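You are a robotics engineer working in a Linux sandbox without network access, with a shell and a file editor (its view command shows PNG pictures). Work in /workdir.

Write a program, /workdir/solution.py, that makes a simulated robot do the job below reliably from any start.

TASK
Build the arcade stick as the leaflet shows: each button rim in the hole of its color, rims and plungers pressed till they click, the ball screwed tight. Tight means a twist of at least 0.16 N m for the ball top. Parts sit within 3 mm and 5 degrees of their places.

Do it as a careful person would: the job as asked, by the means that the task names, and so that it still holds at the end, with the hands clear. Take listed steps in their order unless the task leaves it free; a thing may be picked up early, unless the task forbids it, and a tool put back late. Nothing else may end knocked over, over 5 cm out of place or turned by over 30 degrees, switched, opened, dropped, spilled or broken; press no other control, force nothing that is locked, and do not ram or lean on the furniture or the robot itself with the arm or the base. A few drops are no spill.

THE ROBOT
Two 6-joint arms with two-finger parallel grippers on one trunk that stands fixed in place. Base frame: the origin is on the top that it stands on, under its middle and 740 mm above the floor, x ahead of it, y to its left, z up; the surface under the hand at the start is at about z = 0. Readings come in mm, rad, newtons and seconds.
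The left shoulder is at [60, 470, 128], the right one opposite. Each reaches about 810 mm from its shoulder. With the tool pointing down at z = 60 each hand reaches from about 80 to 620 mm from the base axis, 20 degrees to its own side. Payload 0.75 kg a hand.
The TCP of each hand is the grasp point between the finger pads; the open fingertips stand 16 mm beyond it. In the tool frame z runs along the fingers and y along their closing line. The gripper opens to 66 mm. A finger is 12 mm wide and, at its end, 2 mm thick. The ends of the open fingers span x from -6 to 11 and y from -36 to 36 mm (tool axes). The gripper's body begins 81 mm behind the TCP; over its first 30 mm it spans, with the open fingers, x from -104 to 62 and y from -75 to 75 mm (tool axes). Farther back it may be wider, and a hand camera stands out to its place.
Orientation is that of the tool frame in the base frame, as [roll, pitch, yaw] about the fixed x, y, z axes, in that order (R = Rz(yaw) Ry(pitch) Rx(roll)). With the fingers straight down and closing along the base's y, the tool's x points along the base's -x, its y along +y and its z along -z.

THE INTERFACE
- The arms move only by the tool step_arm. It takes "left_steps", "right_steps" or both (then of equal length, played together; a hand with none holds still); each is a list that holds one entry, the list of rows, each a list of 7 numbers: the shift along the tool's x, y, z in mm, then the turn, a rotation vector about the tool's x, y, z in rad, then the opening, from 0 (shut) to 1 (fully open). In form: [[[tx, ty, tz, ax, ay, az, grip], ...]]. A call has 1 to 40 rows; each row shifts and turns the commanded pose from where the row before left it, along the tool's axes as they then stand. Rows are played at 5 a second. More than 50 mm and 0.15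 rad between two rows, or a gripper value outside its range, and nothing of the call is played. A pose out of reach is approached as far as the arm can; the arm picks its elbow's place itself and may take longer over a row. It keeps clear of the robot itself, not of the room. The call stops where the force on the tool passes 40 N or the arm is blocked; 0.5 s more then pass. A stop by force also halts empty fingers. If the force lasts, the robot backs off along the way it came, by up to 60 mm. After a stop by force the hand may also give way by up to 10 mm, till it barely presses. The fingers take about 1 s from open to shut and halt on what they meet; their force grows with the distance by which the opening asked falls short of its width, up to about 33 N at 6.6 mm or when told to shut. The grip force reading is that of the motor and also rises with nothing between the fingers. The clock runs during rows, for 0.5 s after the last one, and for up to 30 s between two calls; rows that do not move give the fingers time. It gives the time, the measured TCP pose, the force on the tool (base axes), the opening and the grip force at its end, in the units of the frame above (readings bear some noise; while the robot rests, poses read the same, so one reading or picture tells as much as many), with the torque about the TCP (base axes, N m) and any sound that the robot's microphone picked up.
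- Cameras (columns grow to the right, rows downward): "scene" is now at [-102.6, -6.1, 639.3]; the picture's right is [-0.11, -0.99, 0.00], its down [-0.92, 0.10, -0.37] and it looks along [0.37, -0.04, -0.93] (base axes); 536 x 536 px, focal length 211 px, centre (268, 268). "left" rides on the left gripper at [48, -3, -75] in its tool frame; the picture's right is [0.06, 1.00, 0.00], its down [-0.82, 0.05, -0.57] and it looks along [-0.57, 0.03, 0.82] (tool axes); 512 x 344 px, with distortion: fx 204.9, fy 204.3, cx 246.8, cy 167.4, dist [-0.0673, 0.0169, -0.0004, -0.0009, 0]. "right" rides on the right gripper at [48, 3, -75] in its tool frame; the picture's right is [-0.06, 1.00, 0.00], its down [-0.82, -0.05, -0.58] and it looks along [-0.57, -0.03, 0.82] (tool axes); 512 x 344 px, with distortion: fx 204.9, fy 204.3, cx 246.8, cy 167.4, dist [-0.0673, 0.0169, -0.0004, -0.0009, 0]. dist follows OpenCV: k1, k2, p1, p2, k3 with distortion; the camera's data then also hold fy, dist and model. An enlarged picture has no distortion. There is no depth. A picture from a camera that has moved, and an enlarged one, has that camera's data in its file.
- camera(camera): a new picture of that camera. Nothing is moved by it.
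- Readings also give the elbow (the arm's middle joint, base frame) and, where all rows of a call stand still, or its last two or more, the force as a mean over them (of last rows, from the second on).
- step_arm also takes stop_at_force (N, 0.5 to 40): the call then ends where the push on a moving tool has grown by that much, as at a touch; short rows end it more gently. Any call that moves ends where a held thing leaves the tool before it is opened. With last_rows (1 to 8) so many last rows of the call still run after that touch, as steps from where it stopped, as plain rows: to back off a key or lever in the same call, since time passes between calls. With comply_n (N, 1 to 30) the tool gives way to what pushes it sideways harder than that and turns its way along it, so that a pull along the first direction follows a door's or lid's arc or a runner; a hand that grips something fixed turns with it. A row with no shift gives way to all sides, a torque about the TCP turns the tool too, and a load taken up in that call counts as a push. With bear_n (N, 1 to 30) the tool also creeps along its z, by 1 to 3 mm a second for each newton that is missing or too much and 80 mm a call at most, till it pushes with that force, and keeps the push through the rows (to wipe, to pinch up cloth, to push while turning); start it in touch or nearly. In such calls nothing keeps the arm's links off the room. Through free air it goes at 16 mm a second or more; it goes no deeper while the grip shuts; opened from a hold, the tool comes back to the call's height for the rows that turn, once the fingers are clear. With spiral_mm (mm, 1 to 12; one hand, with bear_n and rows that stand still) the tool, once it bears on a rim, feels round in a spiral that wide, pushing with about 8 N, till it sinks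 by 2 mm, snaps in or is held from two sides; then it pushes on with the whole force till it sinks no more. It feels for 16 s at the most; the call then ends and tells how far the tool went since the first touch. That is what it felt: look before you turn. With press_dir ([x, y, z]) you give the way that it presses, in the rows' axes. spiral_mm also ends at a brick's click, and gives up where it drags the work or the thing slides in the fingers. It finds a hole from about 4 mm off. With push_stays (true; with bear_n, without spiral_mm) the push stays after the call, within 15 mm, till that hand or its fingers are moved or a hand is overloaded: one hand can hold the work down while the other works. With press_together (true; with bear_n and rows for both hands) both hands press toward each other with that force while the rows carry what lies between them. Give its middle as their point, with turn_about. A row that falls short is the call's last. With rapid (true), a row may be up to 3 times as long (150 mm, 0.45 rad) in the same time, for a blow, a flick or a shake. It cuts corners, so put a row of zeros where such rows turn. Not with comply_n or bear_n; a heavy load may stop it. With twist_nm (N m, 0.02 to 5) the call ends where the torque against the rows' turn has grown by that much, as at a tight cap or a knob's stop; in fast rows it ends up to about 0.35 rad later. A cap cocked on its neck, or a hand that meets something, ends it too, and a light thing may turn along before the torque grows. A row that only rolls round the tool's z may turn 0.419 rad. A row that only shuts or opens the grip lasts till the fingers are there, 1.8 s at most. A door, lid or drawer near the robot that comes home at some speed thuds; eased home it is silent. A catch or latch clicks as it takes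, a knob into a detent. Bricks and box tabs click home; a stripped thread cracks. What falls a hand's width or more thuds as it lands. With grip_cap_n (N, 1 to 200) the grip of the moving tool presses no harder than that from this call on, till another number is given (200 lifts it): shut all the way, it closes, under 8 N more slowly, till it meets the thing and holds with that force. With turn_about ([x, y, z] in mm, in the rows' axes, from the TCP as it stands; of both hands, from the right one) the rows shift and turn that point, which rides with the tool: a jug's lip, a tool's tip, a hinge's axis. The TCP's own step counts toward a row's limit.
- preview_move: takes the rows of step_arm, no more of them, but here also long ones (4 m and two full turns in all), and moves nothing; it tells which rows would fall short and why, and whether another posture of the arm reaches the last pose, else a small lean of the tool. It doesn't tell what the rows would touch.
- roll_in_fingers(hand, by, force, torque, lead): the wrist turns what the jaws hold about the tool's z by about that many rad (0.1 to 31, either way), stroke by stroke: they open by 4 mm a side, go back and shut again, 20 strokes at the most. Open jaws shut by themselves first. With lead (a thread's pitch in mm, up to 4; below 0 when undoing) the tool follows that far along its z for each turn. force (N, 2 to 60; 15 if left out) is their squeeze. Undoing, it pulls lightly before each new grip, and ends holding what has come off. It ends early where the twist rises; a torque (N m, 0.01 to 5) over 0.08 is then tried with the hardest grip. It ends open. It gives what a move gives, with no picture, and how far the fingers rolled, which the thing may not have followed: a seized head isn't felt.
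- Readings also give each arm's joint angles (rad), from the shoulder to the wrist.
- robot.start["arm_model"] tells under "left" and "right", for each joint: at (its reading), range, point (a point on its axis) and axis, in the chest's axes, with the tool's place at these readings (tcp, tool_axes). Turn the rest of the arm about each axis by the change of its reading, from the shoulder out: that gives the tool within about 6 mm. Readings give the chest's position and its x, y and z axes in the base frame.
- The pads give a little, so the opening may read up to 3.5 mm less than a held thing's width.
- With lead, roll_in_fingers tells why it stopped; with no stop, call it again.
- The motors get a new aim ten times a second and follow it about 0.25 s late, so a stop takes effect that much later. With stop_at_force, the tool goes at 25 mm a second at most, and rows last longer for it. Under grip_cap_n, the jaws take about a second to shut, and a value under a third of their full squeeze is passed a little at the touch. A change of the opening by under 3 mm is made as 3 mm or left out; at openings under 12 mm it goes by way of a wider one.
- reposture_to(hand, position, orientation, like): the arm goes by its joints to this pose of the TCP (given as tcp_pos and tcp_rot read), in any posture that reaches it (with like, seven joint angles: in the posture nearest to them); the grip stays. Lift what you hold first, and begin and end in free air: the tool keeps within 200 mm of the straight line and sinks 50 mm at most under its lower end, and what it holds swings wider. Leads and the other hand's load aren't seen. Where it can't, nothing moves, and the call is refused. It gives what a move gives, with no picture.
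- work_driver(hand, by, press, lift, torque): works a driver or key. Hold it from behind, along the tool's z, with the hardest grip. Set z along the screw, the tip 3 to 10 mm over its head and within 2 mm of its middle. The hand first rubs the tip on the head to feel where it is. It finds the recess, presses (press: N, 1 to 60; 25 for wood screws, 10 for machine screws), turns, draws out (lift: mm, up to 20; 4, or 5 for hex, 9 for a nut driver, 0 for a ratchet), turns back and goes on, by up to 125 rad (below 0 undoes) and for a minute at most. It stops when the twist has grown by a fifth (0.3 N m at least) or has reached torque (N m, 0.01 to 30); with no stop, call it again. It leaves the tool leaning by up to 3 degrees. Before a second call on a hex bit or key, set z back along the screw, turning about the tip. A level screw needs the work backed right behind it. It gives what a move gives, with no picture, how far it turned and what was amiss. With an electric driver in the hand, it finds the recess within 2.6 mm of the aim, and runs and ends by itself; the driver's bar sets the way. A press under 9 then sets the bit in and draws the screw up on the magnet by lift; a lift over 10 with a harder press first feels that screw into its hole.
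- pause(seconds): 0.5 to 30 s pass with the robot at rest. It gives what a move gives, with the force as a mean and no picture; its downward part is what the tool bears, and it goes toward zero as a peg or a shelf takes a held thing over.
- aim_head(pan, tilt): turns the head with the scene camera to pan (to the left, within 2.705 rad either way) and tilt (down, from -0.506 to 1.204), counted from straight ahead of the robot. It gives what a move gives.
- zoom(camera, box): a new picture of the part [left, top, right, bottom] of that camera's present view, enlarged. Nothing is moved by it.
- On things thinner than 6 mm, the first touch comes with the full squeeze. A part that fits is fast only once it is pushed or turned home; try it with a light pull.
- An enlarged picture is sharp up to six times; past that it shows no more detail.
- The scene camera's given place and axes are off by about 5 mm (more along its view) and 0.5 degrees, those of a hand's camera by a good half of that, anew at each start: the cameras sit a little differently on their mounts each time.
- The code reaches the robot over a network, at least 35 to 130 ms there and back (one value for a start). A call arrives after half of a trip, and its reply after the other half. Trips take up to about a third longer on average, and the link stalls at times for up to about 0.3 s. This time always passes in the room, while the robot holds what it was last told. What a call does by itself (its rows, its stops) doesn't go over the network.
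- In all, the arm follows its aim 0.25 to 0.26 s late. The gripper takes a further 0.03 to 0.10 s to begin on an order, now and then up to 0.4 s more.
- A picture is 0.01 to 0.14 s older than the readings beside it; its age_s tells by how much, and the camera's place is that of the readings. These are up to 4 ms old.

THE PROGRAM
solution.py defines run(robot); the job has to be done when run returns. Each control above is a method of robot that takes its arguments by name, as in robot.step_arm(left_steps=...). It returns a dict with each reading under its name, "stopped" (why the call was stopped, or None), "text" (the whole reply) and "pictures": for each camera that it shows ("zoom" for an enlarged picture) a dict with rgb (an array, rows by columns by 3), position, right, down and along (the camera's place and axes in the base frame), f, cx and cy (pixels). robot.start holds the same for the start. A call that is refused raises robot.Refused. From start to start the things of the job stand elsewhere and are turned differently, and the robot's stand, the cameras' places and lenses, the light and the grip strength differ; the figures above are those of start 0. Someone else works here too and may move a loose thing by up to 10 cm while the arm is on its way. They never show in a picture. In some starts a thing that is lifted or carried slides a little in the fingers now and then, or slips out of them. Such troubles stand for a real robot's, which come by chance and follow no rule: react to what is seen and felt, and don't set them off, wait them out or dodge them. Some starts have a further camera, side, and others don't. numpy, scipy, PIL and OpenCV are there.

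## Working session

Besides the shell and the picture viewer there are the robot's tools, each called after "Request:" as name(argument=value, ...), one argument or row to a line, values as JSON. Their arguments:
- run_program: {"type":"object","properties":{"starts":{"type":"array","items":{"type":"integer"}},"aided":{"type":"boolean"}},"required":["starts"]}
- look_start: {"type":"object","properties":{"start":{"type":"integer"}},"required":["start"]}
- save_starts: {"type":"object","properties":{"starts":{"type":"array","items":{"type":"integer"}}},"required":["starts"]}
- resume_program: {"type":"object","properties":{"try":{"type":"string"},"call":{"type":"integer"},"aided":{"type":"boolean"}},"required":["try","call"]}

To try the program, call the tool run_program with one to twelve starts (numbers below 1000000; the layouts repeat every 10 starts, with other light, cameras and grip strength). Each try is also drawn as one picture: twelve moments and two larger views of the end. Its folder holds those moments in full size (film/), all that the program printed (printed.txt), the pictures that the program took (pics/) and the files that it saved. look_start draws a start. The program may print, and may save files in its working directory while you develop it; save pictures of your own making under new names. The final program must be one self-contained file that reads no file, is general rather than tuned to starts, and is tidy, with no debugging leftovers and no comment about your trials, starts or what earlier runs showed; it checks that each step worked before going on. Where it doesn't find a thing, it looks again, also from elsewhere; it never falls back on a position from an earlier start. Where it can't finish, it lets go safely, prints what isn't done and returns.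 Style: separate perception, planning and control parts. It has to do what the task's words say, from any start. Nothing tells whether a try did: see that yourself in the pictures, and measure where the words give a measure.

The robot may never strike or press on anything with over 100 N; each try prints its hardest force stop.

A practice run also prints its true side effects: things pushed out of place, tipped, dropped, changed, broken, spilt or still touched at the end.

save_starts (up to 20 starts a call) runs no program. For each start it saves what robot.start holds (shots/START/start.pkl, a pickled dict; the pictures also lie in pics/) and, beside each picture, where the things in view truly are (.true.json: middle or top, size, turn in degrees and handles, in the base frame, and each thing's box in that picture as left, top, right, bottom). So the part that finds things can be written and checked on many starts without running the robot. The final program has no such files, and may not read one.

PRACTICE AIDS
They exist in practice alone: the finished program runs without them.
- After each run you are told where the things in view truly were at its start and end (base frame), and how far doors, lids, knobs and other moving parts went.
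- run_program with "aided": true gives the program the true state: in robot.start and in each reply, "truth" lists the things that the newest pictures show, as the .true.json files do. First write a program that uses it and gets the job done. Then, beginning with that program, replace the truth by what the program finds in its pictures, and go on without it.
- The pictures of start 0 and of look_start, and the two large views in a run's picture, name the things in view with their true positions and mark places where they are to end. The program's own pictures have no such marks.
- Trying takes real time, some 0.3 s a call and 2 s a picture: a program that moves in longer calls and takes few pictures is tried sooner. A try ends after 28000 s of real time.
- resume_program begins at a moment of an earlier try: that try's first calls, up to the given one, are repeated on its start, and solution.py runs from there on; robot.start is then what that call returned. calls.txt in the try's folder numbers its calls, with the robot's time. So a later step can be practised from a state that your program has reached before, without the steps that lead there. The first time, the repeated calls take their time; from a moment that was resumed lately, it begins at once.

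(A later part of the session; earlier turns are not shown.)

```bash
cd /workdir && cat src/c_view.py src/d_outline.py
```

```text
# ----------------------------------------------------------------------------------------------
# Perception
# ----------------------------------------------------------------------------------------------

class View:
    """A picture, its lens, and the best known pose of its camera."""

    def __init__(self, picture):
        self.rgb = np.asarray(picture["rgb"])[..., :3].astype(np.float32)
        self.size = np.array(self.rgb.shape[1::-1])
        self.focal = np.array([picture["f"], picture.get("fy") or picture["f"]], float)
        self.centre = np.array([picture["cx"], picture["cy"]], float)
        self.lens = np.array(picture["dist"], float) if "dist" in picture else np.zeros(5)
        axes = np.column_stack([picture[k] for k in ("right", "down", "along")])
        self.camera = pose(picture["position"], Rotation.from_matrix(axes).as_matrix())
        self.hidden = np.zeros(self.rgb.shape[:2], np.uint8)
        self.steps = {}

    def edges(self, blur):
        if blur not in self.steps:
            self.steps[blur] = Edges(self, blur)
        return self.steps[blur]

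    def silhouette(self, points):
        return cv2.convexHull(self.project(points).astype(np.float32))[:, 0]

    def mask(self, hull, grow=0):
        """The pixels in a convex outline, made wider by so many."""
        mask = np.zeros_like(self.hidden)
        corners = np.round(np.clip(hull, -3e4, 3e4) - 0.5).astype(np.int32)
        cv2.fillConvexPoly(mask, corners, 1)
        return cv2.polylines(mask, [corners], True, 1, 2 * int(grow) + 1)

    def project(self, points):
        """Pixels of the points; those behind or far beside the camera land off the picture."""
        local = apply(inverse(self.camera), points)
        xy = local[..., :2] / np.maximum(local[..., 2:], 1e-3)
        x, y = np.moveaxis(np.clip(xy, -2.5, 2.5), -1, 0)
        k1, k2, p1, p2 = self.lens[:4]
        rr = x * x + y * y
        grow = 1 + k1 * rr + k2 * rr * rr
        xy = np.stack([x * grow + 2 * p1 * x * y + p2 * (rr + 2 * x * x),
                       y * grow + p1 * (rr + 2 * y * y) + 2 * p2 * x * y], -1)
        return self.centre + self.focal * xy

    def rays(self, pixels):
        """Directions in the world in which the pixels look."""
        xy = (np.asarray(pixels, float).reshape(-1, 1, 2) - self.centre) / self.focal
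        xy = cv2.undistortPointsIter(xy, np.eye(3), self.lens, None, None, (3, 20, 1e-7))[:, 0]
        return np.column_stack([xy, np.ones(len(xy))]) @ self.camera[:3, :3].T

    def on_level(self, pixels, height):
        rays = self.rays(pixels)
        return self.camera[:3, 3] + rays * ((height - self.camera[2, 3]) / rays[:, 2:])

    def shows(self, pixels, border=1):
        return np.all((pixels > border) & (pixels < self.size - border), axis=-1)

    def sees(self, pixels):
        """Which pixels lie in the picture and off the fingers."""
        cols, rows = np.moveaxis(np.clip(pixels, 0, self.size - 1).astype(int), -1, 0)
        return self.shows(pixels) & (self.hidden[rows, cols] == 0)

    def sample(self, pixels, image=None):
        grid = (pixels - 0.5).astype(np.float32)
        return cv2.remap(self.rgb if image is None else image, grid, None, cv2.INTER_LINEAR,
                         borderMode=cv2.BORDER_REPLICATE)

    def scale(self, point):
        """Pixels to the mm at a point."""
        return self.focal[0] / max(apply(inverse(self.camera), point)[2], 1.0)


def box_around(view, points):
    """The part of the view that shows these points: of its shape, and a sixth of it at least."""
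    if points is None:
        return [0, 0, *view.size.tolist()]
    pixels = np.clip(view.project(points), 0, view.size)
    low, high = pixels.min(axis=0), pixels.max(axis=0)
    size = view.size * np.clip(np.max((high - low) / view.size), 1 / 6, 1)
    corner = np.clip((low + high - size) / 2, 0, view.size - size)
    return np.round(np.r_[corner, corner + size]).astype(int).tolist()


def hue_sat_val(rgb):
    return cv2.split(cv2.cvtColor(rgb.astype(np.float32) / 255, cv2.COLOR_RGB2HSV))


def ramp(x, low, high):
    return np.clip((x - low) / (high - low), 0, 1)


def hue_gap(hue, other):
    return np.abs((hue - other + 180) % 360 - 180)


def ring_kernel(inner, outer):
    span = np.arange(-int(outer) - 1, int(outer) + 2)
    radius = np.hypot(*np.meshgrid(span, span))
    kernel = ramp(radius, inner - 0.5, inner + 0.5) * ramp(radius, outer + 0.5, outer - 0.5)
    return (kernel / kernel.sum()).astype(np.float32)


def search_case(view, middle, reach, yaws):
    """Coarse pose of the case from its colored rings, and how many rings speak for it."""
    cell, pad = 2.0, 75
    count = int(reach / cell) + pad
    xs, ys = np.meshgrid(*[middle[i] + cell * np.arange(-count, count + 1) for i in (0, 1)])
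    pixels = view.project(np.stack([xs, ys, np.full_like(xs, CASE_TOP)], -1))
    hue, sat, val = hue_sat_val(view.sample(pixels) * view.shows(pixels)[..., None])
    votes = {}
    for name in HOLES:
        member = ramp(hue_gap(hue, TINTS[name][0]), 30, 12)
        member *= ramp(sat, 0.1, 0.3) * ramp(val, 0.15, 0.35)
        radius = 19 if name in SMALL else 22
        ring = cv2.filter2D(member, -1, ring_kernel((radius - 6) / cell, (radius - 1) / cell))
        around = cv2.filter2D(member, -1, ring_kernel((radius + 1) / cell, (radius + 6) / cell))
        votes[name] = np.maximum(ring - around, 0)
    best, side = (-1.0, None), 2 * (count - pad) + 1
    for yaw in yaws:
        axes, total = turn(UP * yaw), 0
        for name, xy in HOLES.items():
            col, row = pad + np.round(axes[:2, :2] @ xy / cell).astype(int)
            total = total + votes[name][row:row + side, col:col + side]
        row, col = np.unravel_index(np.argmax(total), total.shape)
        if total[row, col] > best[0]:
            at = row + pad, col + pad
            best = float(total[row, col]), pose([xs[at], ys[at], CASE_TOP], axes)
    return best[1], best[0]


def peak_of(scores):
    """For each row, the place of its highest score, to a fraction of a step."""
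    rows = np.arange(len(scores))
    at = np.clip(np.argmax(scores, axis=1), 1, scores.shape[1] - 2)
    before, top, after = (scores[rows, at + k] for k in (-1, 0, 1))
    inside = (top >= before) & (top >= after)
    bend = np.minimum(before - 2 * top + after, -1e-9)
    return at + np.clip(0.5 * (before - after) / bend, -0.5, 0.5), np.where(inside, top, -np.inf)


def trace_circles(view, case, slack):
    """Pixels on the printed white circles near where they should be, with each one's circle."""
    step = 0.1
    white = view.rgb.min(axis=2)
    found, owners = [], []
    for middle, radius, width in CIRCLES:
        angles = np.linspace(0, 2 * np.pi, int(radius * 2.5), endpoint=False)
        spokes = np.stack([np.cos(angles), np.sin(angles), 0 * angles], -1)
        flank = int((width / 2 + 1.3) / step)
        reach = int(slack / step) + flank + 8
        offsets = step * np.arange(-reach, reach + 1)
        origin = np.r_[middle, 0]
        pixels = view.project(apply(case, origin + spokes[:, None] * (radius + offsets)[:, None]))
        seen = view.shows(pixels).all(axis=1)
        if seen.sum() < 5:
            continue
        profile = view.sample(pixels[seen], white)
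        line = cv2.blur(profile, (int(width / step) | 1, 1))[:, flank + 8:-flank - 8]
        ground = cv2.blur(profile, (11, 1))
        sides = np.maximum(ground[:, 8:-2 * flank - 8], ground[:, 2 * flank + 8:-8])
        at, _ = peak_of(line)
        index = np.arange(len(at)), np.round(at).astype(int)
        good = (line - sides)[index] > np.maximum(10, 0.15 * line[index])
        good &= (at > 1) & (at < line.shape[1] - 2)
        radii = radius + offsets[flank + 8] + step * at[good]
        found.append(view.project(apply(case, origin + spokes[seen][good] * radii[:, None])))
        owners.append(np.tile(np.r_[middle, radius], (good.sum(), 1)))
    if not found:
        return np.zeros((0, 2)), np.zeros((0, 3))
    return np.concatenate(found), np.concatenate(owners)


def circle_misses(camera, rays, owners):
    """How far off their circles these rays of a camera meet the top, in the case's frame."""
    along = rays @ camera[:3, :3].T
    hits = camera[:2, 3] - along[:, :2] * (camera[2, 3] / along[:, 2:])
    return np.linalg.norm(hits - owners[:, :2], axis=1) - owners[:, 2]


def fit_case(view, guess, shift=3.0, tilt=0.02, slacks=(3.5, 2.0, 1.0)):
    """The case's pose as the view sees it, and the number of points that lie on its circles.

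    Shift and tilt tell how far off the guess is likely to be."""
    eye = view.camera[:3, 3]
    spread = np.r_[[shift] * 3, [tilt] * 3]
    case, change, fitting = guess, np.zeros(6), 0
    grain = max(0.06, 0.15 / view.scale(guess[:3, 3]))

    def moved(change):
        return pose(eye + change[:3], turn(change[3:])) @ pose(-eye) @ guess

    for slack in slacks:
        pixels, owners = trace_circles(view, case, slack)
        if len(pixels) < 25:
            return guess, 0
        rays = view.rays(pixels) @ view.camera[:3, :3]

        def misses(change):
            return circle_misses(inverse(moved(change)) @ view.camera, rays, owners)

        soft = max(slack / 5, 1.5 * grain)
        change = robust_fit(misses, change, spread, soft, 3 * grain)
        case = moved(change)
        fitting = int(np.sum(np.abs(misses(change)) < 3.5 * grain))
    return case, fitting


def robust_fit(misses, start, spread, soft, noise, rounds=6):
    """Least squares that heeds misses beyond soft ever less; spread is a prior around zero."""
    x = np.array(start, float)
    for _ in range(rounds):
        now = misses(x)
        slopes = np.column_stack([(misses(x + 1e-3 * step) - now) / 1e-3
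                                  for step in np.diag(spread)])
        weighted = slopes.T / (1 + (now / soft) ** 2) / noise ** 2
        x -= spread * np.linalg.solve(weighted @ slopes + np.eye(len(x)),
                                      weighted @ now + x / spread)
    return x


def hull_of(view, frame, piece):
    """Corners of a convex piece's silhouette: in the part's frame, and in pixels."""
    points = np.concatenate([circle(r, h) for r, h in piece])
    pixels = view.project(apply(frame, points))
    order = cv2.convexHull(pixels.astype(np.float32), returnPoints=False)[:, 0]
    return points[order], pixels[order]


def within(hull, pixels, margin=0.0):
    contour = hull.astype(np.float32)
    return np.array([cv2.pointPolygonTest(contour, (float(u), float(v)), True) > margin
                     for u, v in pixels], bool)


def along_loop(points, pixels, count):
    """Evenly spaced points on a closed line, with the line's normals in the picture."""
    points, pixels = np.vstack([points, points[:1]]), np.vstack([pixels, pixels[:1]])
    sides = np.diff(pixels, axis=0)
    lengths = np.maximum(np.linalg.norm(sides, axis=1), 1e-9)
    run = np.r_[0, np.cumsum(lengths)]
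    stations = (np.arange(count) + 0.5) * run[-1] / count
    side = np.searchsorted(run, stations) - 1
    share = ((stations - run[side]) / lengths[side])[:, None]
    return (points[side] * (1 - share) + points[side + 1] * share,
            sides[side][:, ::-1] * [1, -1] / lengths[side, None])


def outline(view, kind, frame):
    """Points of the part (in its own frame) on the edges that the view should show; normals."""
    hulls = [hull_of(view, frame, piece) for piece in kind.pieces]
    points, normals = [], []
    for k, (corners, pixels) in enumerate(hulls):
        spots, sides = along_loop(corners, pixels, 72)
        keep = np.ones(len(spots), bool)
        for _, other in hulls[:k] + hulls[k + 1:]:
            keep &= ~within(other, view.project(apply(frame, spots)))
        points.append(spots[keep])
        normals.append(sides[keep])
    eye = apply(inverse(frame), view.camera[:3, 3])
    for radius, height, face in kind.creases:
        ring = circle(radius, height)
        spots, sides = along_loop(ring, view.project(apply(frame, ring)), 36)
        facing = np.column_stack([face[0] * spots[:, :2] / radius, np.full(len(spots), face[1])])
        sight = eye - spots
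        keep = np.sum(facing * sight, axis=1) > 0.2 * np.linalg.norm(sight, axis=1)
        points.append(spots[keep])
        normals.append(sides[keep])
    points, normals = np.concatenate(points), np.concatenate(normals)
    keep = view.sees(view.project(apply(frame, points)))
    return points[keep], normals[keep]


OFFSETS = np.arange(-70, 71) * 0.05


class Edges:
    """The color steps in a view."""

    def __init__(self, view, blur):
        self.view = view
        smooth = cv2.GaussianBlur(16 * np.sqrt(view.rgb + 8), (0, 0), blur)
        self.du = cv2.Sobel(smooth, cv2.CV_32F, 1, 0) * (blur / 8)
        self.dv = cv2.Sobel(smooth, cv2.CV_32F, 0, 1) * (blur / 8)

    def strength(self, pixels, normals):
        """How strongly the color steps across, and not along, a line with these normals."""
        du, dv = self.view.sample(pixels, self.du), self.view.sample(pixels, self.dv)
        nu, nv = normals[:, 0, None, None], normals[:, 1, None, None]
        step = np.linalg.norm(du * nu + dv * nv, axis=-1)
        step -= np.linalg.norm(du * nv - dv * nu, axis=-1)
        return np.maximum(step, 0) * self.view.shows(pixels)

    def best_shift(self, pixels, normals, reach):
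        """The shift in the picture that lays most of these edge points on edges."""
        span = np.linspace(-reach, reach, 2 * int(min(reach, 22)) + 1)
        shifts = np.stack(np.meshgrid(span, span), -1).reshape(-1, 2)
        steps = self.strength(pixels[:, None] + shifts, normals)
        score = np.mean(steps / (steps + 4), axis=0)
        score *= 1 - 0.1 * np.sum(shifts ** 2, axis=1) / reach ** 2
        return shifts[np.argmax(score)]

    def crossings(self, pixels, normals, scale):
        """For each point, how clear an edge (0 to 1) crosses its normal at each of the OFFSETS."""
        steps = self.strength(pixels[:, None] + normals[:, None] * scale * OFFSETS[:, None], normals)
        return (steps >= maximum_filter1d(steps, 5)) * ramp(steps, 0.5, 1.5) * steps / (steps + 1.5)


def edge_slopes(view, frame, points, normals, freedom):
    """How many mm each row of freedom moves each edge point along its normal."""
    pixels = view.project(apply(frame, points))
    moves = [view.project(apply(nudge(frame, 1e-3 * row), points)) - pixels for row in freedom]
    return np.sum(np.array(moves) * normals, axis=2).T / (1e-3 * view.scale(frame[:3, 3]))


def best_match(crossings, slopes, start, widths):
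    """The change of the pose that lays most edge points on edges, and the share that it lays.

    Many changes are tried, ever closer around the best so far, with ever less tolerance."""
    dice, best = np.random.default_rng(0), start[None]
    step = OFFSETS[1] - OFFSETS[0]
    for width in widths:
        tolerance = max(0.6 * width, 0.3)
        bump = -(np.arange(-tolerance, tolerance + 0.01, step) / tolerance) ** 2
        table = grey_dilation(crossings, structure=bump[None])
        stiffness = slopes.T @ slopes * len(start) / (len(slopes) * width ** 2) + np.eye(len(start))
        tries = dice.multivariate_normal(0 * start, np.linalg.inv(stiffness), 900)
        tries = np.vstack([best, best[dice.integers(len(best), size=len(tries))] + tries])
        at = np.round(((tries - start) @ slopes.T - OFFSETS[0]) / step).astype(int)
        hits = table[np.arange(len(table)), np.clip(at, 0, len(OFFSETS) - 1)]
        order = np.argsort(0.004 * np.sum(tries ** 2, axis=1) - hits.mean(axis=1))
        best = tries[order[:20]]
    return best.mean(axis=0), float(np.mean(hits[order[0]] > 0.15))


def fit_part(view, part, freedom, reach):
    """Moves a part till its edges lie on those in the view.

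    Each row of freedom is a likely change of its pose; reach is how far off it may be, in mm.
    Gives the moved part and the share of its edge points that found their edge."""
    change, share, scale = np.zeros(len(freedom)), 0.0, view.scale(part.middle)
    for widths in (None, (1.3, 0.8, 0.5, 0.3), (0.8, 0.45, 0.25, 0.12, 0.06)):
        frame = nudge(part.frame, change @ freedom)
        points, normals = outline(view, part.kind, frame)
        if len(points) < 15:
            return part, 0.0
        pixels = view.project(apply(frame, points))
        slopes = edge_slopes(view, frame, points, normals, freedom)
        if widths:
            crossings = view.edges(1).crossings(pixels, normals, scale)
            change, share = best_match(crossings, slopes, change, widths)
        else:
            rough = view.edges(max(1, round(reach * scale / 22)))
            shifts = normals @ rough.best_shift(pixels, normals, reach * scale) / scale
            change = np.linalg.solve(slopes.T @ slopes + 8 * np.eye(len(change)), slopes.T @ shifts)
    return Part(part.kind, nudge(part.frame, change @ freedom)), share
```

```bash
cd /workdir && cat src/e_find.py src/f_bench.py
```

```text
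LABELS = [*TINTS, "table", "black", "hidden"]
# The inside of a rim may look red or black, so those colors come last.
SEARCH_ORDER = [*(color for color in TINTS if color != "red"), "red", "black"]


def chroma(hue, sat):
    return sat * np.exp(1j * np.radians(hue))


def label_pixels(view):
    """For each pixel, which of the LABELS it looks like.  Shade deepens the table's color."""
    hue, sat, val = hue_sat_val(cv2.GaussianBlur(view.rgb, (0, 0), 0.7))
    tint = chroma(hue, sat)
    wood = (view.hidden == 0) & (val > 0.25) & (hue_gap(hue, 36) < 12) & (abs(sat - 0.52) < 0.26)
    table, light = chroma(36, 0.57), 0.65
    if wood.mean() > 0.1:
        table, light = chroma(np.median(hue[wood]), np.median(sat[wood])), np.median(val[wood])
    shaded = table * (1 + 0.7 * ramp(val / light, 1, 0.4))
    misses = [abs(tint - chroma(*own)) for own in TINTS.values()]
    labels = np.argmin([*misses, np.minimum(abs(tint - table), abs(tint - shaded))], axis=0)
    grey = labels == LABELS.index("white")
    labels[val < np.where(grey, 0.5, 0.3) * light] = LABELS.index("black")
    labels[view.hidden > 0] = LABELS.index("hidden")
    return labels


def disk(radius):
    return cv2.getStructuringElement(cv2.MORPH_ELLIPSE, (2 * max(round(radius), 1) + 1,) * 2)


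def centre_of(hull):
    moments = cv2.moments(hull)
    return np.array([moments["m10"], moments["m01"]]) / max(moments["m00"], 1e-9)


def patches(view, labels, color, scale):
    """Convex outlines of the patches of one color, at about so many pixels to the mm."""
    mask = (labels == LABELS.index(color)).astype(np.uint8)
    mask = cv2.morphologyEx(mask, cv2.MORPH_OPEN, disk(0.6 * scale))
    mask = cv2.morphologyEx(mask, cv2.MORPH_CLOSE, disk(3 * scale))
    contours, _ = cv2.findContours(mask, cv2.RETR_EXTERNAL, cv2.CHAIN_APPROX_SIMPLE)
    hulls = [cv2.convexHull(contour)[:, 0].astype(np.float32) + 0.5 for contour in contours]
    return [hull for hull in hulls if cv2.contourArea(hull) > (7 * scale) ** 2]


def overlap(hull, other):
    common = cv2.intersectConvexConvex(hull, other)[0]
    return common / (cv2.contourArea(hull) + cv2.contourArea(other) - common)


def stances(kind, level):
    """The ways in which a part may rest on a level: upright first, then the others."""
    axes = [UP]
    if kind not in (COVER, BALL):
        slope = 0.23 if kind in RIMS.values() else 0.0
        axes += [heading(yaw) + UP * slope for yaw in np.arange(16) * np.pi / 8]
        axes += [] if kind.either_way else [-UP]
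    frames = [along_axis(np.zeros(3), axis) for axis in axes]
    return [Part(kind, pose(UP * (level - apply(frame, kind.points)[:, 2].min())) @ frame)
            for frame in frames]


def freedom_of(part, shifts, turns, pivot):
    """Changes of a part's pose: these shifts, and these turns about the pivot."""
    arm = part.frame[:3, 3] - pivot
    return np.array([*(np.r_[shift, 0, 0, 0] for shift in shifts),
                     *(np.r_[np.cross(spin, arm), spin] for spin in turns)])


def freedom_at_rest(part, shift):
    """The likely changes of the pose of a part that rests on something."""
    axis = part.frame[:3, 2]
    rise = 12.0 if part.kind is COVER else 2.5
    turns = [0.2 * UP, 0.05 * across(axis)[0]] if abs(axis[2]) < 0.95 else []
    return freedom_of(part, np.diag([shift, shift, rise]), turns, part.middle)


def band_contrast(view, part):
    """How much more clearly a plunger's grey band shows at its foot than at its top."""
    eye = apply(inverse(part.frame), view.camera[:3, 3])
    ring = circle(part.kind.radius, 0)
    ring = ring[unit(ring) @ unit(eye - part.kind.middle) > 0.25]
    if len(ring) < 5:
        return 0.0
    band, top = part.kind.band, part.kind.height
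    heights = np.array([band, band + 4.5, top - band - 4.5, top - band])
    pixels = view.project(apply(part.frame, ring + heights[:, None, None] * UP))
    shades = np.log(view.sample(pixels)[..., 2] + 20)
    sign = 1 if part.kind is BLACK else -1
    return sign * float(np.median(shades[0] - shades[1]) - np.median(shades[3] - shades[2]))


def right_way_up(view, part):
    """The part, turned end for end where its band or its sameness asks for that."""
    rise = part.frame[2, 2]
    if part.kind.either_way:
        return part.flipped() if rise < -0.5 else part
    if part.kind.band and band_contrast(view, part) + 0.12 * rise < 0:
        return part.flipped()
    return part


def true_color(view, part):
    """A rim, as the one of its size whose hue it has."""
    if part.kind not in RIMS.values():
        return part
    inside = (view.mask(view.silhouette(part.points)) > 0) & (view.hidden == 0)
    hue, sat, val = (channel[inside] for channel in hue_sat_val(view.rgb))
    mean = np.degrees(np.angle(np.sum(chroma(hue, sat) * val ** 2)))
    alike = [kind for kind in RIMS.values() if kind.radius == part.kind.radius]
    return Part(min(alike, key=lambda kind: hue_gap(mean, TINTS[kind.color][0])), part.frame)


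def identify(view, hull, kinds, level):
    """The part that explains a patch best, and a score of up to 1."""
    guesses = []
    for kind in kinds:
        for part in stances(kind, level):
            shift = view.on_level(centre_of(hull), part.middle[2])[0] - part.middle
            guess = Part(kind, pose(shift) @ part.frame)
            guesses.append((overlap(view.silhouette(guess.points), hull), guess))
    guesses.sort(key=lambda guess: -guess[0])
    results = [(None, 0.0)]
    for rank, (match, guess) in enumerate(guesses):
        rise = guess.frame[2, 2]
        if match > 0.3 and (rank < 4 or abs(rise) > 0.95):
            part, share = fit_part(view, guess, freedom_at_rest(guess, 5), 7)
            match = overlap(view.silhouette(part.points), hull)
            floating = not -7 < part.middle[2] - guess.middle[2] < (20 if part.kind is COVER else 7)
            score = 0.65 * share + 0.3 * match + 0.05 * (rise > 0.95) - 0.3 * floating
            results.append((true_color(view, right_way_up(view, part)), score))
    return max(results, key=lambda result: result[1])


def recognize(view, kinds, point, level):
    """The part of one of these kinds, all of one color, that lies at the point; or None."""
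    scale = view.scale(point)
    pixel = tuple(view.project(point).tolist())
    hulls = patches(view, label_pixels(view), kinds[0].color, scale)
    hulls = [hull for hull in hulls if cv2.pointPolygonTest(hull, pixel, True) > -10 * scale]
    if not hulls:
        return None
    part, score = identify(view, max(hulls, key=cv2.contourArea), kinds, level)
    return part if score > 0.66 else None


BARRED = 1000.0


class Heights:
    """How high things stand on the table, on a grid."""

    CELL, CORNER, SHAPE = 2.0, np.array([-250.0, -800.0]), (525, 800)

    def __init__(self):
        self.map = np.zeros(self.SHAPE, np.float32)
        self.grown = {}

    @classmethod
    def cells(cls, points):
        return (np.asarray(points)[..., :2] - cls.CORNER) / cls.CELL

    @classmethod
    def places(cls):
        rows, cols = np.indices(cls.SHAPE)
        return np.stack([cls.CORNER[0] + cls.CELL * rows, cls.CORNER[1] + cls.CELL * cols,
                         0.0 * rows], -1)

    def add(self, points, height=None):
        """Adds a convex thing by points on it."""
        corners = cv2.convexHull(np.round(8 * self.cells(points)[:, ::-1]).astype(np.int32))
        layer = np.zeros_like(self.map)
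        cv2.fillConvexPoly(layer, corners, float(height or np.max(points[:, 2])), shift=3)
        np.maximum(self.map, layer, out=self.map)

    def around(self, margin):
        """The map with all things made wider by the margin."""
        steps = round(margin / self.CELL)
        if steps == 0:
            return self.map
        if steps not in self.grown:
            shape = cv2.MORPH_RECT if steps % 5 in (2, 4) else cv2.MORPH_CROSS
            self.grown[steps] = cv2.dilate(self.around((steps - 1) * self.CELL),
                                           cv2.getStructuringElement(shape, (3, 3)))
        return self.grown[steps]

    def gaps(self, points, margin):
        """How far the points are above the widened things."""
        cells = np.clip(np.round(self.cells(points)).astype(int), 0, np.array(self.SHAPE) - 1)
        return points[..., 2] - self.around(margin)[cells[..., 0], cells[..., 1]]

    def crowding(self, tools, local, margins):
        """A cost of these poses for points of the tool: BARRED within the first of the margins
        (sideways, upward), less within the others."""
        points = local @ tools[:, :3, :3].transpose(0, 2, 1) + tools[:, None, :3, 3]
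        return sum(cost * (self.gaps(points, side).min(axis=1) < above)
                   for cost, (side, above) in zip((BARRED, 4, 1), margins))


PLACES = Heights.places()


def case_corners(case, grow=0.0):
    x, y = CASE_HALF + grow
    return apply(case, [(-x, -y, 0), (-x, y, 0), (x, y, 0), (x, -y, 0)])


def leaflet_slices(frame, half):
    """The wedge as a stair of flat slices that encloses it."""
    back, top = LEAFLET_TOP / 18
    return [apply(frame, [(x, y, top * (k + 1)) for x in (back * k, LEAFLET_DEPTH)
                          for y in (-half, half)]) for k in range(18)]


def find_leaflet(evidence):
    """The leaflet's frame: it covers its own width of table, with bare table before and beside."""
    offsets = Heights.CELL * (np.indices((281, 281)).transpose(1, 2, 0) - 140)
    best = (-np.inf, None)
    for yaw in np.radians(np.arange(-30, 31)):
        x, y = np.moveaxis(offsets @ turn(UP * yaw)[:2, :2], -1, 0)
        under = (x > 0) & (x < 60) & (abs(y) < LEAFLET_HALF)
        around = (x > -20) & (x < 60) & (abs(y) < LEAFLET_HALF + 20) & ~under
        kernel = around / around.sum() - under / under.sum()
        scores = cv2.filter2D(evidence, -1, kernel.astype(np.float32))
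        at = np.unravel_index(np.argmax(scores), scores.shape)
        best = max(best, (scores[at], pose(PLACES[at], turn(UP * yaw))), key=lambda fit: fit[0])
    return best[1] if best[0] > 1.0 else None


class Bench:
    """What is known of the table and the things on it."""

    def __init__(self, case):
        self.case, self.leaflet = case, None
        self.loose, self.done = [], []
        self.bare = np.zeros(Heights.SHAPE, bool)
        self.covered = np.zeros(Heights.SHAPE, bool)

    def seated(self, step, above=0.0, case=None):
        case = self.case if case is None else case
        return Part(step.kind, along_axis(apply(case, step.seat + UP * above), case[:3, 2]))

    def move_case(self, case):
        self.case = pose([*case[:2, 3], CASE_TOP], turn(UP * azimuth(case[:3, 0])))

    def parts(self):
        return self.loose + [self.seated(step) for step in self.done]

    def missing(self):
        """The kinds of which the steps need more than are known."""
        return [kind for kind in KINDS if sum(step.kind is kind for step in STEPS)
                > sum(part.kind is kind for part in self.parts())]

    def add(self, part):
        self.loose = [other for other in self.loose
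                      if np.linalg.norm(other.middle - part.middle) > 14] + [part]
        self.covered &= np.linalg.norm(PLACES - part.middle * [1, 1, 0], axis=-1) > (
            part.kind.radius + 9)

    def on_case(self, points):
        return np.all(np.abs(apply(inverse(self.case), points)[..., :2]) < CASE_HALF, axis=-1)

    def level_under(self, point):
        return CASE_TOP if self.on_case(point) else 0.0

    def is_bare(self, points):
        """Whether the table has been seen all around these points."""
        rows, cols = np.round(Heights.cells(points)).astype(int).T
        return cv2.erode(self.bare.astype(np.uint8), disk(8))[rows, cols] > 0

    def room(self, feet=(), without=None, guess=True):
        """The heights of all known things, the robot's own pole and arm bases among them.

        Till the leaflet is found, the guess is a wider one that stands right behind the case."""
        room, corners = Heights(), case_corners(self.case, 2)
        things = [corners, apply(self.case, SHAFT + circle(5, SHAFT_TOP + 1)), circle(60, 700),
                  *(foot + circle(105, 200) for foot in feet),
                  *(part.points for part in self.parts() if part is not without)]
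        if self.leaflet is not None:
            things += leaflet_slices(self.leaflet, LEAFLET_HALF + 4)
        elif guess:
            things += leaflet_slices(pose([corners[:, 0].max(), 0, 0]), LEAFLET_HALF + 70)
        for points in things:
            room.add(points)
        return room

    def clutter(self):
        """Things of unknown shape: where the table was looked at and never seen."""
        clutter = Heights()
        unknown = (self.covered & ~self.bare).astype(np.uint8)
        clutter.map[cv2.morphologyEx(unknown, cv2.MORPH_OPEN, disk(3)) > 0] = 40
        return clutter

    def free_spots(self):
        """Places with bare table all around, on a coarse grid."""
        free = self.bare & (self.room().map == 0)
        space = Heights.CELL * cv2.distanceTransform(free.astype(np.uint8), cv2.DIST_L2, 3)
        return PLACES[::20, ::20][space[::20, ::20] > 40]

    def known_pixels(self, view, with_case):
        known = np.zeros_like(view.hidden)
        things = [part.points for part in self.parts()]
        if with_case:
            corners = case_corners(self.case)
            things.append(np.linspace(corners, np.roll(corners, 1, axis=0), 12).reshape(-1, 3))
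            things[-1] = np.vstack([things[-1], things[-1] * [1, 1, 0]])
        for points in things:
            known |= view.mask(view.silhouette(points), 3)
        return known

    def take_in(self, view, labels):
        """Notes where a view shows bare table, and where something that is not known."""
        pixels = view.project(PLACES)
        seen = view.sees(pixels) & (np.linalg.norm(PLACES - view.camera[:3, 3], axis=-1) < 430)
        table = view.sample(pixels, (labels == LABELS.index("table")).astype(np.float32)) > 0.9
        known = view.sample(pixels, self.known_pixels(view, True)) > 0
        self.bare |= seen & table & ~known
        self.covered |= seen & ~table & ~known

    def place_leaflet(self):
        self.leaflet = find_leaflet(np.where(self.bare, 1, -1.0 * self.covered).astype(np.float32))

    def suspects(self, view, labels, color):
        """Where patches of this color lie on the table that may be parts not yet known."""
        known = self.known_pixels(view, True)
        table = labels == LABELS.index("table")
        for hull in patches(view, labels, color, 0.8):
            point = view.on_level(centre_of(hull), 12)[0]
            scale = view.scale(point)
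            inside = view.mask(hull)
            around = (view.mask(hull, 14 * scale) > inside) & (view.hidden == 0)
            if (np.linalg.norm(point - view.camera[:3, 3]) < 400 and point[2] < view.camera[2, 3]
                    and 9 < np.sqrt(cv2.contourArea(hull)) / scale < 52
                    and view.sees(np.vstack([hull + 2, hull - 2])).all()
                    and known[inside > 0].mean() < 0.5 and table[around].mean() > 0.25):
                yield point
```

```bash
cd /workdir && cat src/k_arm.py src/l_room.py src/m_plan.py
```

```text
# ----------------------------------------------------------------------------------------------
# Planning
# ----------------------------------------------------------------------------------------------

def facing(yaw, lean=0.0):
    """Tool axes: fingers down, the camera looking toward yaw; lean tips the fingers that way."""
    return turn(UP * yaw) @ turn([0, -lean, 0]) @ np.diag([-1.0, 1, -1])


def tools_at(point, local, yaws, leans):
    """For all these yaws and leans, the poses that put a point of the tool's frame on a point."""
    turned = [facing(yaw, lean) for lean in leans for yaw in yaws]
    return np.array([pose(point - axes @ local, axes) for axes in turned])


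def raised(tools, height):
    return pose(UP * height) @ tools


def angle_about(axis, first, second):
    return np.arctan2(np.sum(np.cross(first, second) * axis, -1), np.sum(first * second, -1))


class Arm:
    """An arm's geometry, and how its true pose differs from its readings.

    The errors are six joint offsets, the camera's shift and turn, the base's shift and tilt."""

    SPREAD = np.r_[[0.03] * 3, [0.06] * 3, [3.5] * 3, [0.006] * 3, 15, 15, 1, [0.005] * 2]
    STIFFNESS = 1000 * np.array([500, 500, 500, 120, 120, 120])   # N mm for each rad

    def __init__(self, start, side):
        model = start["arm_model"][side]
        joints = np.array([*(model["point"][k] for k in (1, 3, 5)), model["tcp"]])
        self.links = np.linalg.norm(np.diff(joints, axis=0), axis=1)
        self.shoulder = joints[0] + start["chest position"]
        self.mount = inverse(read_tool(start, side)) @ View(start["pictures"][side]).camera
        self.errors = np.zeros(len(self.SPREAD))

    @property
    def base(self):
        return nudge(pose(self.shoulder), np.r_[self.errors[12:], 0]) @ pose(-self.shoulder)

    @property
    def foot(self):
        return apply(self.base, self.shoulder) * [1, 1, 0]

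    def joints(self, tools):
        """A point on each of the six joints' axes, and their directions, with the elbow up."""
        upper, fore, hand = self.links
        along = tools[..., :3, 2]
        wrist = tools[..., :3, 3] - hand * along
        span = wrist - self.shoulder
        stretch = np.linalg.norm(span, axis=-1, keepdims=True)
        out = unit(span * [1, 1, 0])
        rise = np.arcsin(span[..., 2:] / stretch) + np.arccos(
            np.clip((upper ** 2 + stretch ** 2 - fore ** 2) / (2 * upper * stretch), -1, 1))
        elbow = self.shoulder + upper * (np.cos(rise) * out + np.sin(rise) * UP)
        normal, forearm = np.cross(UP, out), unit(wrist - elbow)
        return ([self.shoulder, self.shoulder, elbow, wrist, wrist, wrist],
                [UP, normal, normal, forearm, unit(np.cross(forearm, along)), along])

    def bends(self, tools):
        """Stretch, forearm roll, wrist pitch and wrist roll at these true poses."""
        tools = inverse(self.base) @ tools
        pivots, (_, normal, _, forearm, hinge, along) = self.joints(tools)
        return (np.linalg.norm(pivots[3] - self.shoulder, axis=-1),
                angle_about(forearm, normal, hinge), angle_about(hinge, forearm, along),
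                angle_about(along, hinge, tools[..., :3, 1]))

    def usage(self, tools):
        """How near these poses bring a joint to its end: 0 when far from it, 1 when just short."""
        stretch, twist, pitch, roll = self.bends(tools)
        return np.max([0 * roll, (stretch - 500) / 88, (240 - stretch) / 75, (0.65 - pitch) / 0.37,
                       (pitch - 1.75) / 0.3, (abs(twist) - 0.7) / 1.2, (abs(roll) - 2.45) / 0.4],
                      axis=0)

    def strain(self, tools):
        used = self.usage(tools)
        return np.where(used < 1, 3 * used ** 2, BARRED)

    def offset(self, tool, offsets):
        for pivot, axis, angle in reversed(list(zip(*self.joints(tool), offsets))):
            spin = turn(axis * angle)
            tool = pose(pivot - spin @ pivot, spin) @ tool
        return tool

    def slopes(self, tool, point):
        """How the turn of each joint shifts a point that rides with the tool, and turns it."""
        return np.transpose([np.r_[np.cross(axis, point - pivot), axis]
                             for pivot, axis in zip(*self.joints(tool))])

    def joint_motion(self, first, last):
        """How far each joint turns between two poses that lie close together."""
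        change = difference(last, first)
        midway = nudge(first, change / 2)
        return np.linalg.lstsq(self.slopes(midway, midway[:3, 3]), change, rcond=1e-5)[0]

    def over(self, goal, height, slant=0.12):
        """A pose above the goal and a little inward, so that shoulder and elbow only sink to it."""
        inward = unit((self.shoulder - goal[:3, 3]) * [1, 1, 0])
        return pose(height * (UP + slant * inward)) @ goal

    def onward(self, tool, goal, swing):
        """The pose nearest to the goal with shoulder and elbow not rising, and the base going on
        with its swing.  The wrist makes up for them, unless that would lean the hand much."""
        weights = np.array([6, 6, 1, 90, 90, 30])
        ways, whole = np.r_[swing, 1, 1, 0, 0, 0], self.joint_motion(tool, goal)
        fit = lsq_linear(weights[:, None] * self.slopes(goal, apply(goal, [0, 0, 22])), np.zeros(6),
                         (np.where(ways > 0.5, -whole, -np.inf), np.where(ways < -0.5, -whole, np.inf)),
                         method="bvls")
        return self.offset(goal, fit.x) if np.linalg.norm(fit.fun) < 2.6 else goal

    def lags(self, reading, ways):
        """How far the soft joints stay behind their aims, when they move these ways (-1 to 1)."""
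        reach = np.linalg.norm((self.joints(reading)[0][3] - self.shoulder)[:2])
        sag = np.array([0, 0.58 - reach / 245, -0.42, 0, 0, 0])
        friction = np.array([0.17, 0.05 + reach / 400, 0.42, 0.15, 0.22, 0.15])
        return np.radians(sag + ways * friction)

    def pressing(self, command, point, force):
        """The command, led on so far that a point of the tool presses down with this force more."""
        levers = -self.slopes(command, apply(command, point))[2]
        return self.offset(command, force * levers / self.STIFFNESS)

    def true(self, reading):
        return self.base @ self.offset(reading, self.errors[:6])

    def reading_for(self, tool):
        return self.offset(inverse(self.base) @ tool, -self.errors[:6])

    def camera(self, tool):
        return tool @ pose(self.errors[6:9], turn(self.errors[9:12])) @ self.mount

    def calibrate(self, case, sightings):
        """Fits the errors to sightings of the case's circles; gives each one's typical miss."""
        def misses(errors):
            self.errors = errors
            return [circle_misses(inverse(case) @ self.camera(self.true(reading)), rays, owners)
                    for reading, rays, owners in sightings]

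        for soft in (20.0, 2.0, 0.3):
            self.errors = robust_fit(lambda errors: np.concatenate(misses(errors)), self.errors,
                                     self.SPREAD, soft, 1.8)
        return [float(np.median(np.abs(each))) for each in misses(self.errors)]


PINCH = np.array([4.0, 0.0, 12.0])   # where the ends of the pads hold a part, in the tool's frame
TIPS = np.array([4.0, 0.0, 16.0])


def box_points(low, high, step):
    spans = [np.linspace(a, b, int((b - a) / step) + 2) for a, b in zip(low, high)]
    return np.stack(np.meshgrid(*spans), -1).reshape(-1, 3)


def finger_points(gap):
    """Points on the fingers when they stand this far apart, in the tool's frame."""
    points = []
    for back in (0, 4, 8, 14, 20, 28, 36, 46, 58, 70, 85):
        near, far = 9 + 0.19 * back, -1 - 0.38 * back
        thick, thin = 2 + min(0.47 * back, 26), 2 + 0.11 * back
        for x, y in ((near, 0), (near, thick), (far, thin), ((near + far) / 2, (thick + thin) / 2)):
            points += [(x, sign * (gap / 2 + y), 16 - back) for sign in (-1, 1)]
    return np.array(points)


BODY_POINTS = np.vstack([box_points((-45, -75, -125), (40, 75, -81), 28),
                         box_points((-104, -25, -111), (-60, 25, -81), 28),
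                         box_points((-115, -25, -160), (-115, 25, -111), 28),
                         box_points((-35, -35, -235), (35, 35, -160), 45),
                         [(x, y, z) for x, z in ((65, -63), (78, -82), (48, -75), (60, -120))
                          for y in (-24, 0, 24)]])


CLOSE = ((2, -2), (4, -2), (8, -2))
CLEAR = ((6, 4), (16, 9), (30, 20))
WIDE = ((8, 12), (20, 24), (34, 34))


def glide(first, last, step=30.0, long_way=False):
    """Poses on the straight way to the last one, turning about the vertical as asked."""
    spin = wrap(azimuth(last[:3, 1]) - azimuth(first[:3, 1]))
    spin -= long_way * np.copysign(2 * np.pi, spin)
    tip = turn_vector(first[:3, :3].T @ turn(-UP * spin) @ last[:3, :3])
    shift = last[:3, 3] - first[:3, 3]
    count = int(max(np.linalg.norm(shift) / step, np.linalg.norm([spin, *tip]) / 0.115)) + 1
    return [pose(first[:3, 3] + share * shift,
                 turn(UP * spin * share) @ first[:3, :3] @ turn(tip * share))
            for share in np.arange(1, count + 1) / count]


def leg(arm, first, last):
    """The straight way to a pose, turning that way round which spares the wrist its end."""
    def leap(tools):
        return np.abs(np.diff(arm.bends(np.array([first, *tools]))[3])).max()

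    short = glide(first, last)
    return short if leap(short) < np.pi else glide(first, last, long_way=True)


def plan_route(arm, room, local, first, last):
    """The cheapest of several ways between two poses."""
    inward = -np.sign(arm.foot[1])
    lowest = max(first[2, 3], last[2, 3])
    ways = [[first, last]]
    for height in [lowest] + [z for z in (110, 140, 175, 220) if z > lowest + 10]:
        vias = [pose(arm.foot + 310 * heading(bearing) + UP * height, facing(bearing))
                for bearing in (0.3 * inward, 0.8 * inward)]
        ways += [[first, via, last] for via in vias]
        for slant in (0.1, 0.9):
            start, end = (arm.over(tool, height - tool[2, 3], slant) for tool in (first, last))
            ways += [[first, start, *via, end, last] for via in ([], vias[:1], vias[1:])]
    routes = [np.array([tool for a, b in zip(way, way[1:]) if np.abs(a - b).max() > 1e-6
                        for tool in leg(arm, a, b) + [b]] or [last]) for way in ways]

    def cost(tools):
        used = arm.usage(tools)
        excess = max(used.max() - max(1.05, arm.usage(first) + 0.02), 0)
        return np.sum(0.6 * used ** 2 + room.crowding(tools, local, WIDE) + 0.3) + BARRED * excess

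    return min(routes, key=cost)


YAWS = np.arange(24) * np.pi / 12
LEANS = np.radians(np.arange(-172.5, 181, 7.5))
HOVER = 52.0
BALL_GRIP = np.array([0.0, 0.0, 7.0])
OPEN_HAND = np.vstack([BODY_POINTS, finger_points(66)])


def in_sight(distance):
    """A point of the tool's frame that the camera sees well, at this distance."""
    return np.array([48, 0, -75]) + distance * np.array([-0.24, 0, 0.97])


def calibration_poses(arm, room, case, count):
    """Poses that look at the case from postures as unlike as can be, in order of wrist roll."""
    tools = np.concatenate([tools_at(case[:3, 3], in_sight(distance), YAWS,
                                     (-0.5, -0.25, 0.05, 0.35, 0.6)) for distance in (190, 260)])
    tools = tools[arm.strain(tools) + room.crowding(tools, OPEN_HAND, ((38, 35),)) < 2.5]
    if len(tools) < count:
        return tools
    traits = np.column_stack(arm.bends(tools)) / [110, 0.4, 0.4, 1.2]
    chosen = [int(np.argmax(traits[:, 3]))]
    while len(chosen) < count:
        apart = np.linalg.norm(traits[:, None] - traits[chosen], axis=2).min(axis=1)
        chosen.append(int(np.argmax(apart)))
    return tools[sorted(chosen, key=lambda k: traits[k, 3])]


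def search_points(bench):
    """A coarse grid over the table and the case's top, where parts may lie."""
    points = PLACES[110:440:15, 130:680:15].reshape(-1, 3)
    return points + UP * (10 + CASE_TOP * bench.on_case(points))[:, None]


def lookouts(arm, lens, room, blinds, points):
    """Poses to search from, and for each one the points that its camera has a good view of."""
    spots = [np.array([x, y, 10.0]) for x in range(40, 601, 70) for y in range(-480, 481, 80)]
    tools = np.concatenate([tools_at(spot, in_sight(255), YAWS[::3], (-0.15, 0.25))
                            for spot in spots if np.linalg.norm(spot - arm.foot) < 620])
    tools = tools[arm.strain(tools) < 2.2]
    tools = tools[room.crowding(tools, OPEN_HAND, ((36, 35),)) == 0]
    corners = points[:, None] + circle(26, 0, 6)
    sights = []
    for tool in tools:
        lens.camera = arm.camera(tool)
        rays = lens.camera[:3, 3] - points
        clear = [blinds.gaps(points + share * rays, 0) > 0 for share in (0.06, 0.15, 0.4)]
        sights.append(lens.sees(lens.project(corners)).all(axis=1) & np.all(clear, axis=0)
                      & (unit(rays)[:, 2] > 0.7))
    return tools, np.array(sights).reshape(len(tools), len(points))


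@lru_cache(None)
def grips(kind):
    """Poses of the tool in a part's frame, by lean and yaw.

    An upright hand holds the ball on the wrist's axis, so that it can turn it."""
    if kind is BALL:
        return np.array([tools_at(UP * BALL_CENTRE, [3, 0, 9] if lean else BALL_GRIP, YAWS, [lean])
                         for lean in LEANS])
    rows = []
    for lean in LEANS:
        corner = 4 * abs(np.cos(lean)) + 5 * abs(np.sin(lean))
        height = kind.hold + corner if abs(lean) < 1.8 else kind.height - 10 - corner
        rows.append(tools_at(UP * height, PINCH, YAWS, [lean]))
    return np.array(rows)


def opening_for(kind, spare=16):
    return 2 * kind.radius + spare


@dataclass
class Move:
    """One arm takes a part with one of its grips, and brings it to a goal with another yaw."""
    part: Part
    arm: Arm
    pick: np.ndarray
    place: np.ndarray
    goal: Part
    final: bool
    cost: float


class Planner:
    """Weighs the ways of taking hold of a part: by the joints' strain, the room around, the lean
    of the hand, and how low that brings its camera."""

    STOPOVER = 9.0

    def __init__(self, arms, bench, without=None):
        self.arms, self.bench = arms, bench
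        self.room = bench.room([arm.foot for arm in arms], without)
        self.clutter = bench.clutter()

    def costs(self, arm, tools, gap, hover=HOVER):
        costs = np.full(tools.shape[:-2], BARRED)
        usable = (tools[..., 2, 2] < -0.5) & (abs(tools[..., 2, 1]) < 0.14)
        costs[usable] = np.maximum(arm.strain(tools[usable]),
                                   arm.strain(raised(tools[usable], hover)))
        usable = costs < BARRED
        if usable.any():
            tools = tools[usable]
            for local, margins in ((finger_points(gap), CLOSE), (BODY_POINTS, CLEAR)):
                costs[usable] += self.room.crowding(tools, local, margins)
                costs[usable] += np.minimum(self.clutter.crowding(tools, local, margins) / 2, 10)
            costs[usable] += 11.5 * (1 + tools[:, 2, 2]) + 12 * ramp(-tools[:, 2, 0], 0.55, 0.87)
        return costs

    def grip_costs(self, part, spare=16, hover=HOVER):
        """The cost of each grip of a part, by arm, lean and yaw."""
        tools, gap = part.frame @ grips(part.kind), opening_for(part.kind, spare)
        return np.array([self.costs(arm, tools, gap, hover) for arm in self.arms])

    def stopovers(self, part, goal):
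        """Ways of setting a part down on the table in between, each with a cost of its detour."""
        def detour(spot):
            return (np.linalg.norm(spot - part.middle) + np.linalg.norm(spot - goal.middle)) / 250

        poses = stances(part.kind, 0.0)[:1]
        if part.frame[2, 2] < 0.9 and part.kind is not BALL:
            poses += [Part(part.kind, along_axis(UP * part.kind.radius, heading(yaw)))
                      for yaw in YAWS[::3]]
        return [(Part(part.kind, pose(spot) @ each.frame), self.STOPOVER + detour(spot))
                for spot in sorted(self.bench.free_spots(), key=detour)[:90] for each in poses]

    def next_move(self, part, step):
        """The first move of the cheapest chain that brings the part to the step's place."""
        goal = self.bench.seated(step, step.drop)
        ways = [part, part.flipped()] if part.kind.either_way and part.frame[2, 2] < 0.5 else [part]
        starts = np.array([self.grip_costs(way) for way in ways])
        first = starts.min(axis=(0, 3))
        stops, tolls = [goal], np.zeros(1)
        tables = [self.grip_costs(goal, 8, step.entry - step.drop + 40)]
        if part.kind is BALL:
            tables[0][:, LEANS != 0] = BARRED
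        if (first + tables[0].min(axis=2)).min() > first.min() + self.STOPOVER + 4:
            more = self.stopovers(part, goal)
            stops, tolls = stops + [stop for stop, _ in more], np.array([0] + [t for _, t in more])
            tables += [self.grip_costs(stop) for stop in stops[1:]]
        best = np.array(tables).min(axis=3)
        onward = np.r_[0, np.full(len(stops) - 1, np.inf)]
        for _ in range(3):
            after = (best + onward[:, None, None]).min(axis=0)
            onward[1:] = tolls[1:] + (best[1:] + after).min(axis=(1, 2), initial=np.inf)
        totals = first + best + onward[:, None, None]
        if totals.min() >= BARRED:
            return None
        stop, arm, lean = np.unravel_index(np.argmin(totals), totals.shape)
        way, yaw = np.unravel_index(np.argmin(starts[:, arm, lean]), (len(ways), len(YAWS)))
        pick = ways[way].frame @ grips(part.kind)[lean, yaw]
        places = stops[stop].frame @ grips(part.kind)[lean]
        rolls = self.arms[arm].bends(np.array([pick, *places]))[3]
        handy = -1.5 if part.kind is BALL and stop == 0 else rolls[0]
        place = places[np.argmin(tables[stop][arm, lean] + 0.2 * abs(rolls[1:] - handy))]
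        part.frame = ways[way].frame
        return Move(part, self.arms[arm], pick, place, stops[stop], stop == 0, totals.min())

    def putting_down(self, arm, held, tool):
        """A move that sets a held part on the table nearby, upright if the grip allows it."""
        part, options = Part(held.kind, tool @ held.frame), []
        for stop, toll in self.stopovers(part, part):
            tools = np.array([stop.frame @ pose(axes=turn(UP * yaw)) for yaw in YAWS])
            tools = tools @ inverse(held.frame)
            costs = self.costs(arm, tools, opening_for(held.kind)) + toll - 5 * stop.frame[2, 2]
            options.append(Move(part, arm, tool, tools[np.argmin(costs)], stop, False, costs.min()))
        return min((move for move in options if move.cost < BARRED), key=lambda move: move.cost,
                   default=None)

    def roll_range(self, arm, tool, gap):
        """The least and the greatest angle to which the wrist can roll from this pose."""
        now = arm.bends(tool)[3]
        ends = []
        for end in (-2.5, 2.5):
            angles = np.linspace(now, end, 30)
            tools = np.array([tool @ pose(axes=turn(UP * (angle - now))) for angle in angles])
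            free = np.cumprod(self.costs(arm, tools, gap, 20) < BARRED).sum()
            ends.append(angles[max(free - 1, 0)])
        return ends

    def fingertip_press(self, top, gap, last_arm, near):
        """The arm and the pose in which its fingertips, this far apart, press best on a point."""
        tools = np.concatenate([tools_at(top, TIPS + [4 * np.clip(lean / 0.15, -1, 1), 0, 0], YAWS,
                                         [lean]) for lean in LEANS[abs(LEANS) < 0.7]])
        costs = [self.costs(arm, tools, gap, 30) + 2 * arm.strain(tools)
                 + (0.5 * abs(arm.bends(tools)[3] - arm.bends(near)[3]) if arm is last_arm else 4)
                 for arm in self.arms]
        arm, k = np.unravel_index(np.argmin(costs), np.shape(costs))
        return (self.arms[arm], tools[k]) if np.min(costs) < BARRED else (None, None)
```

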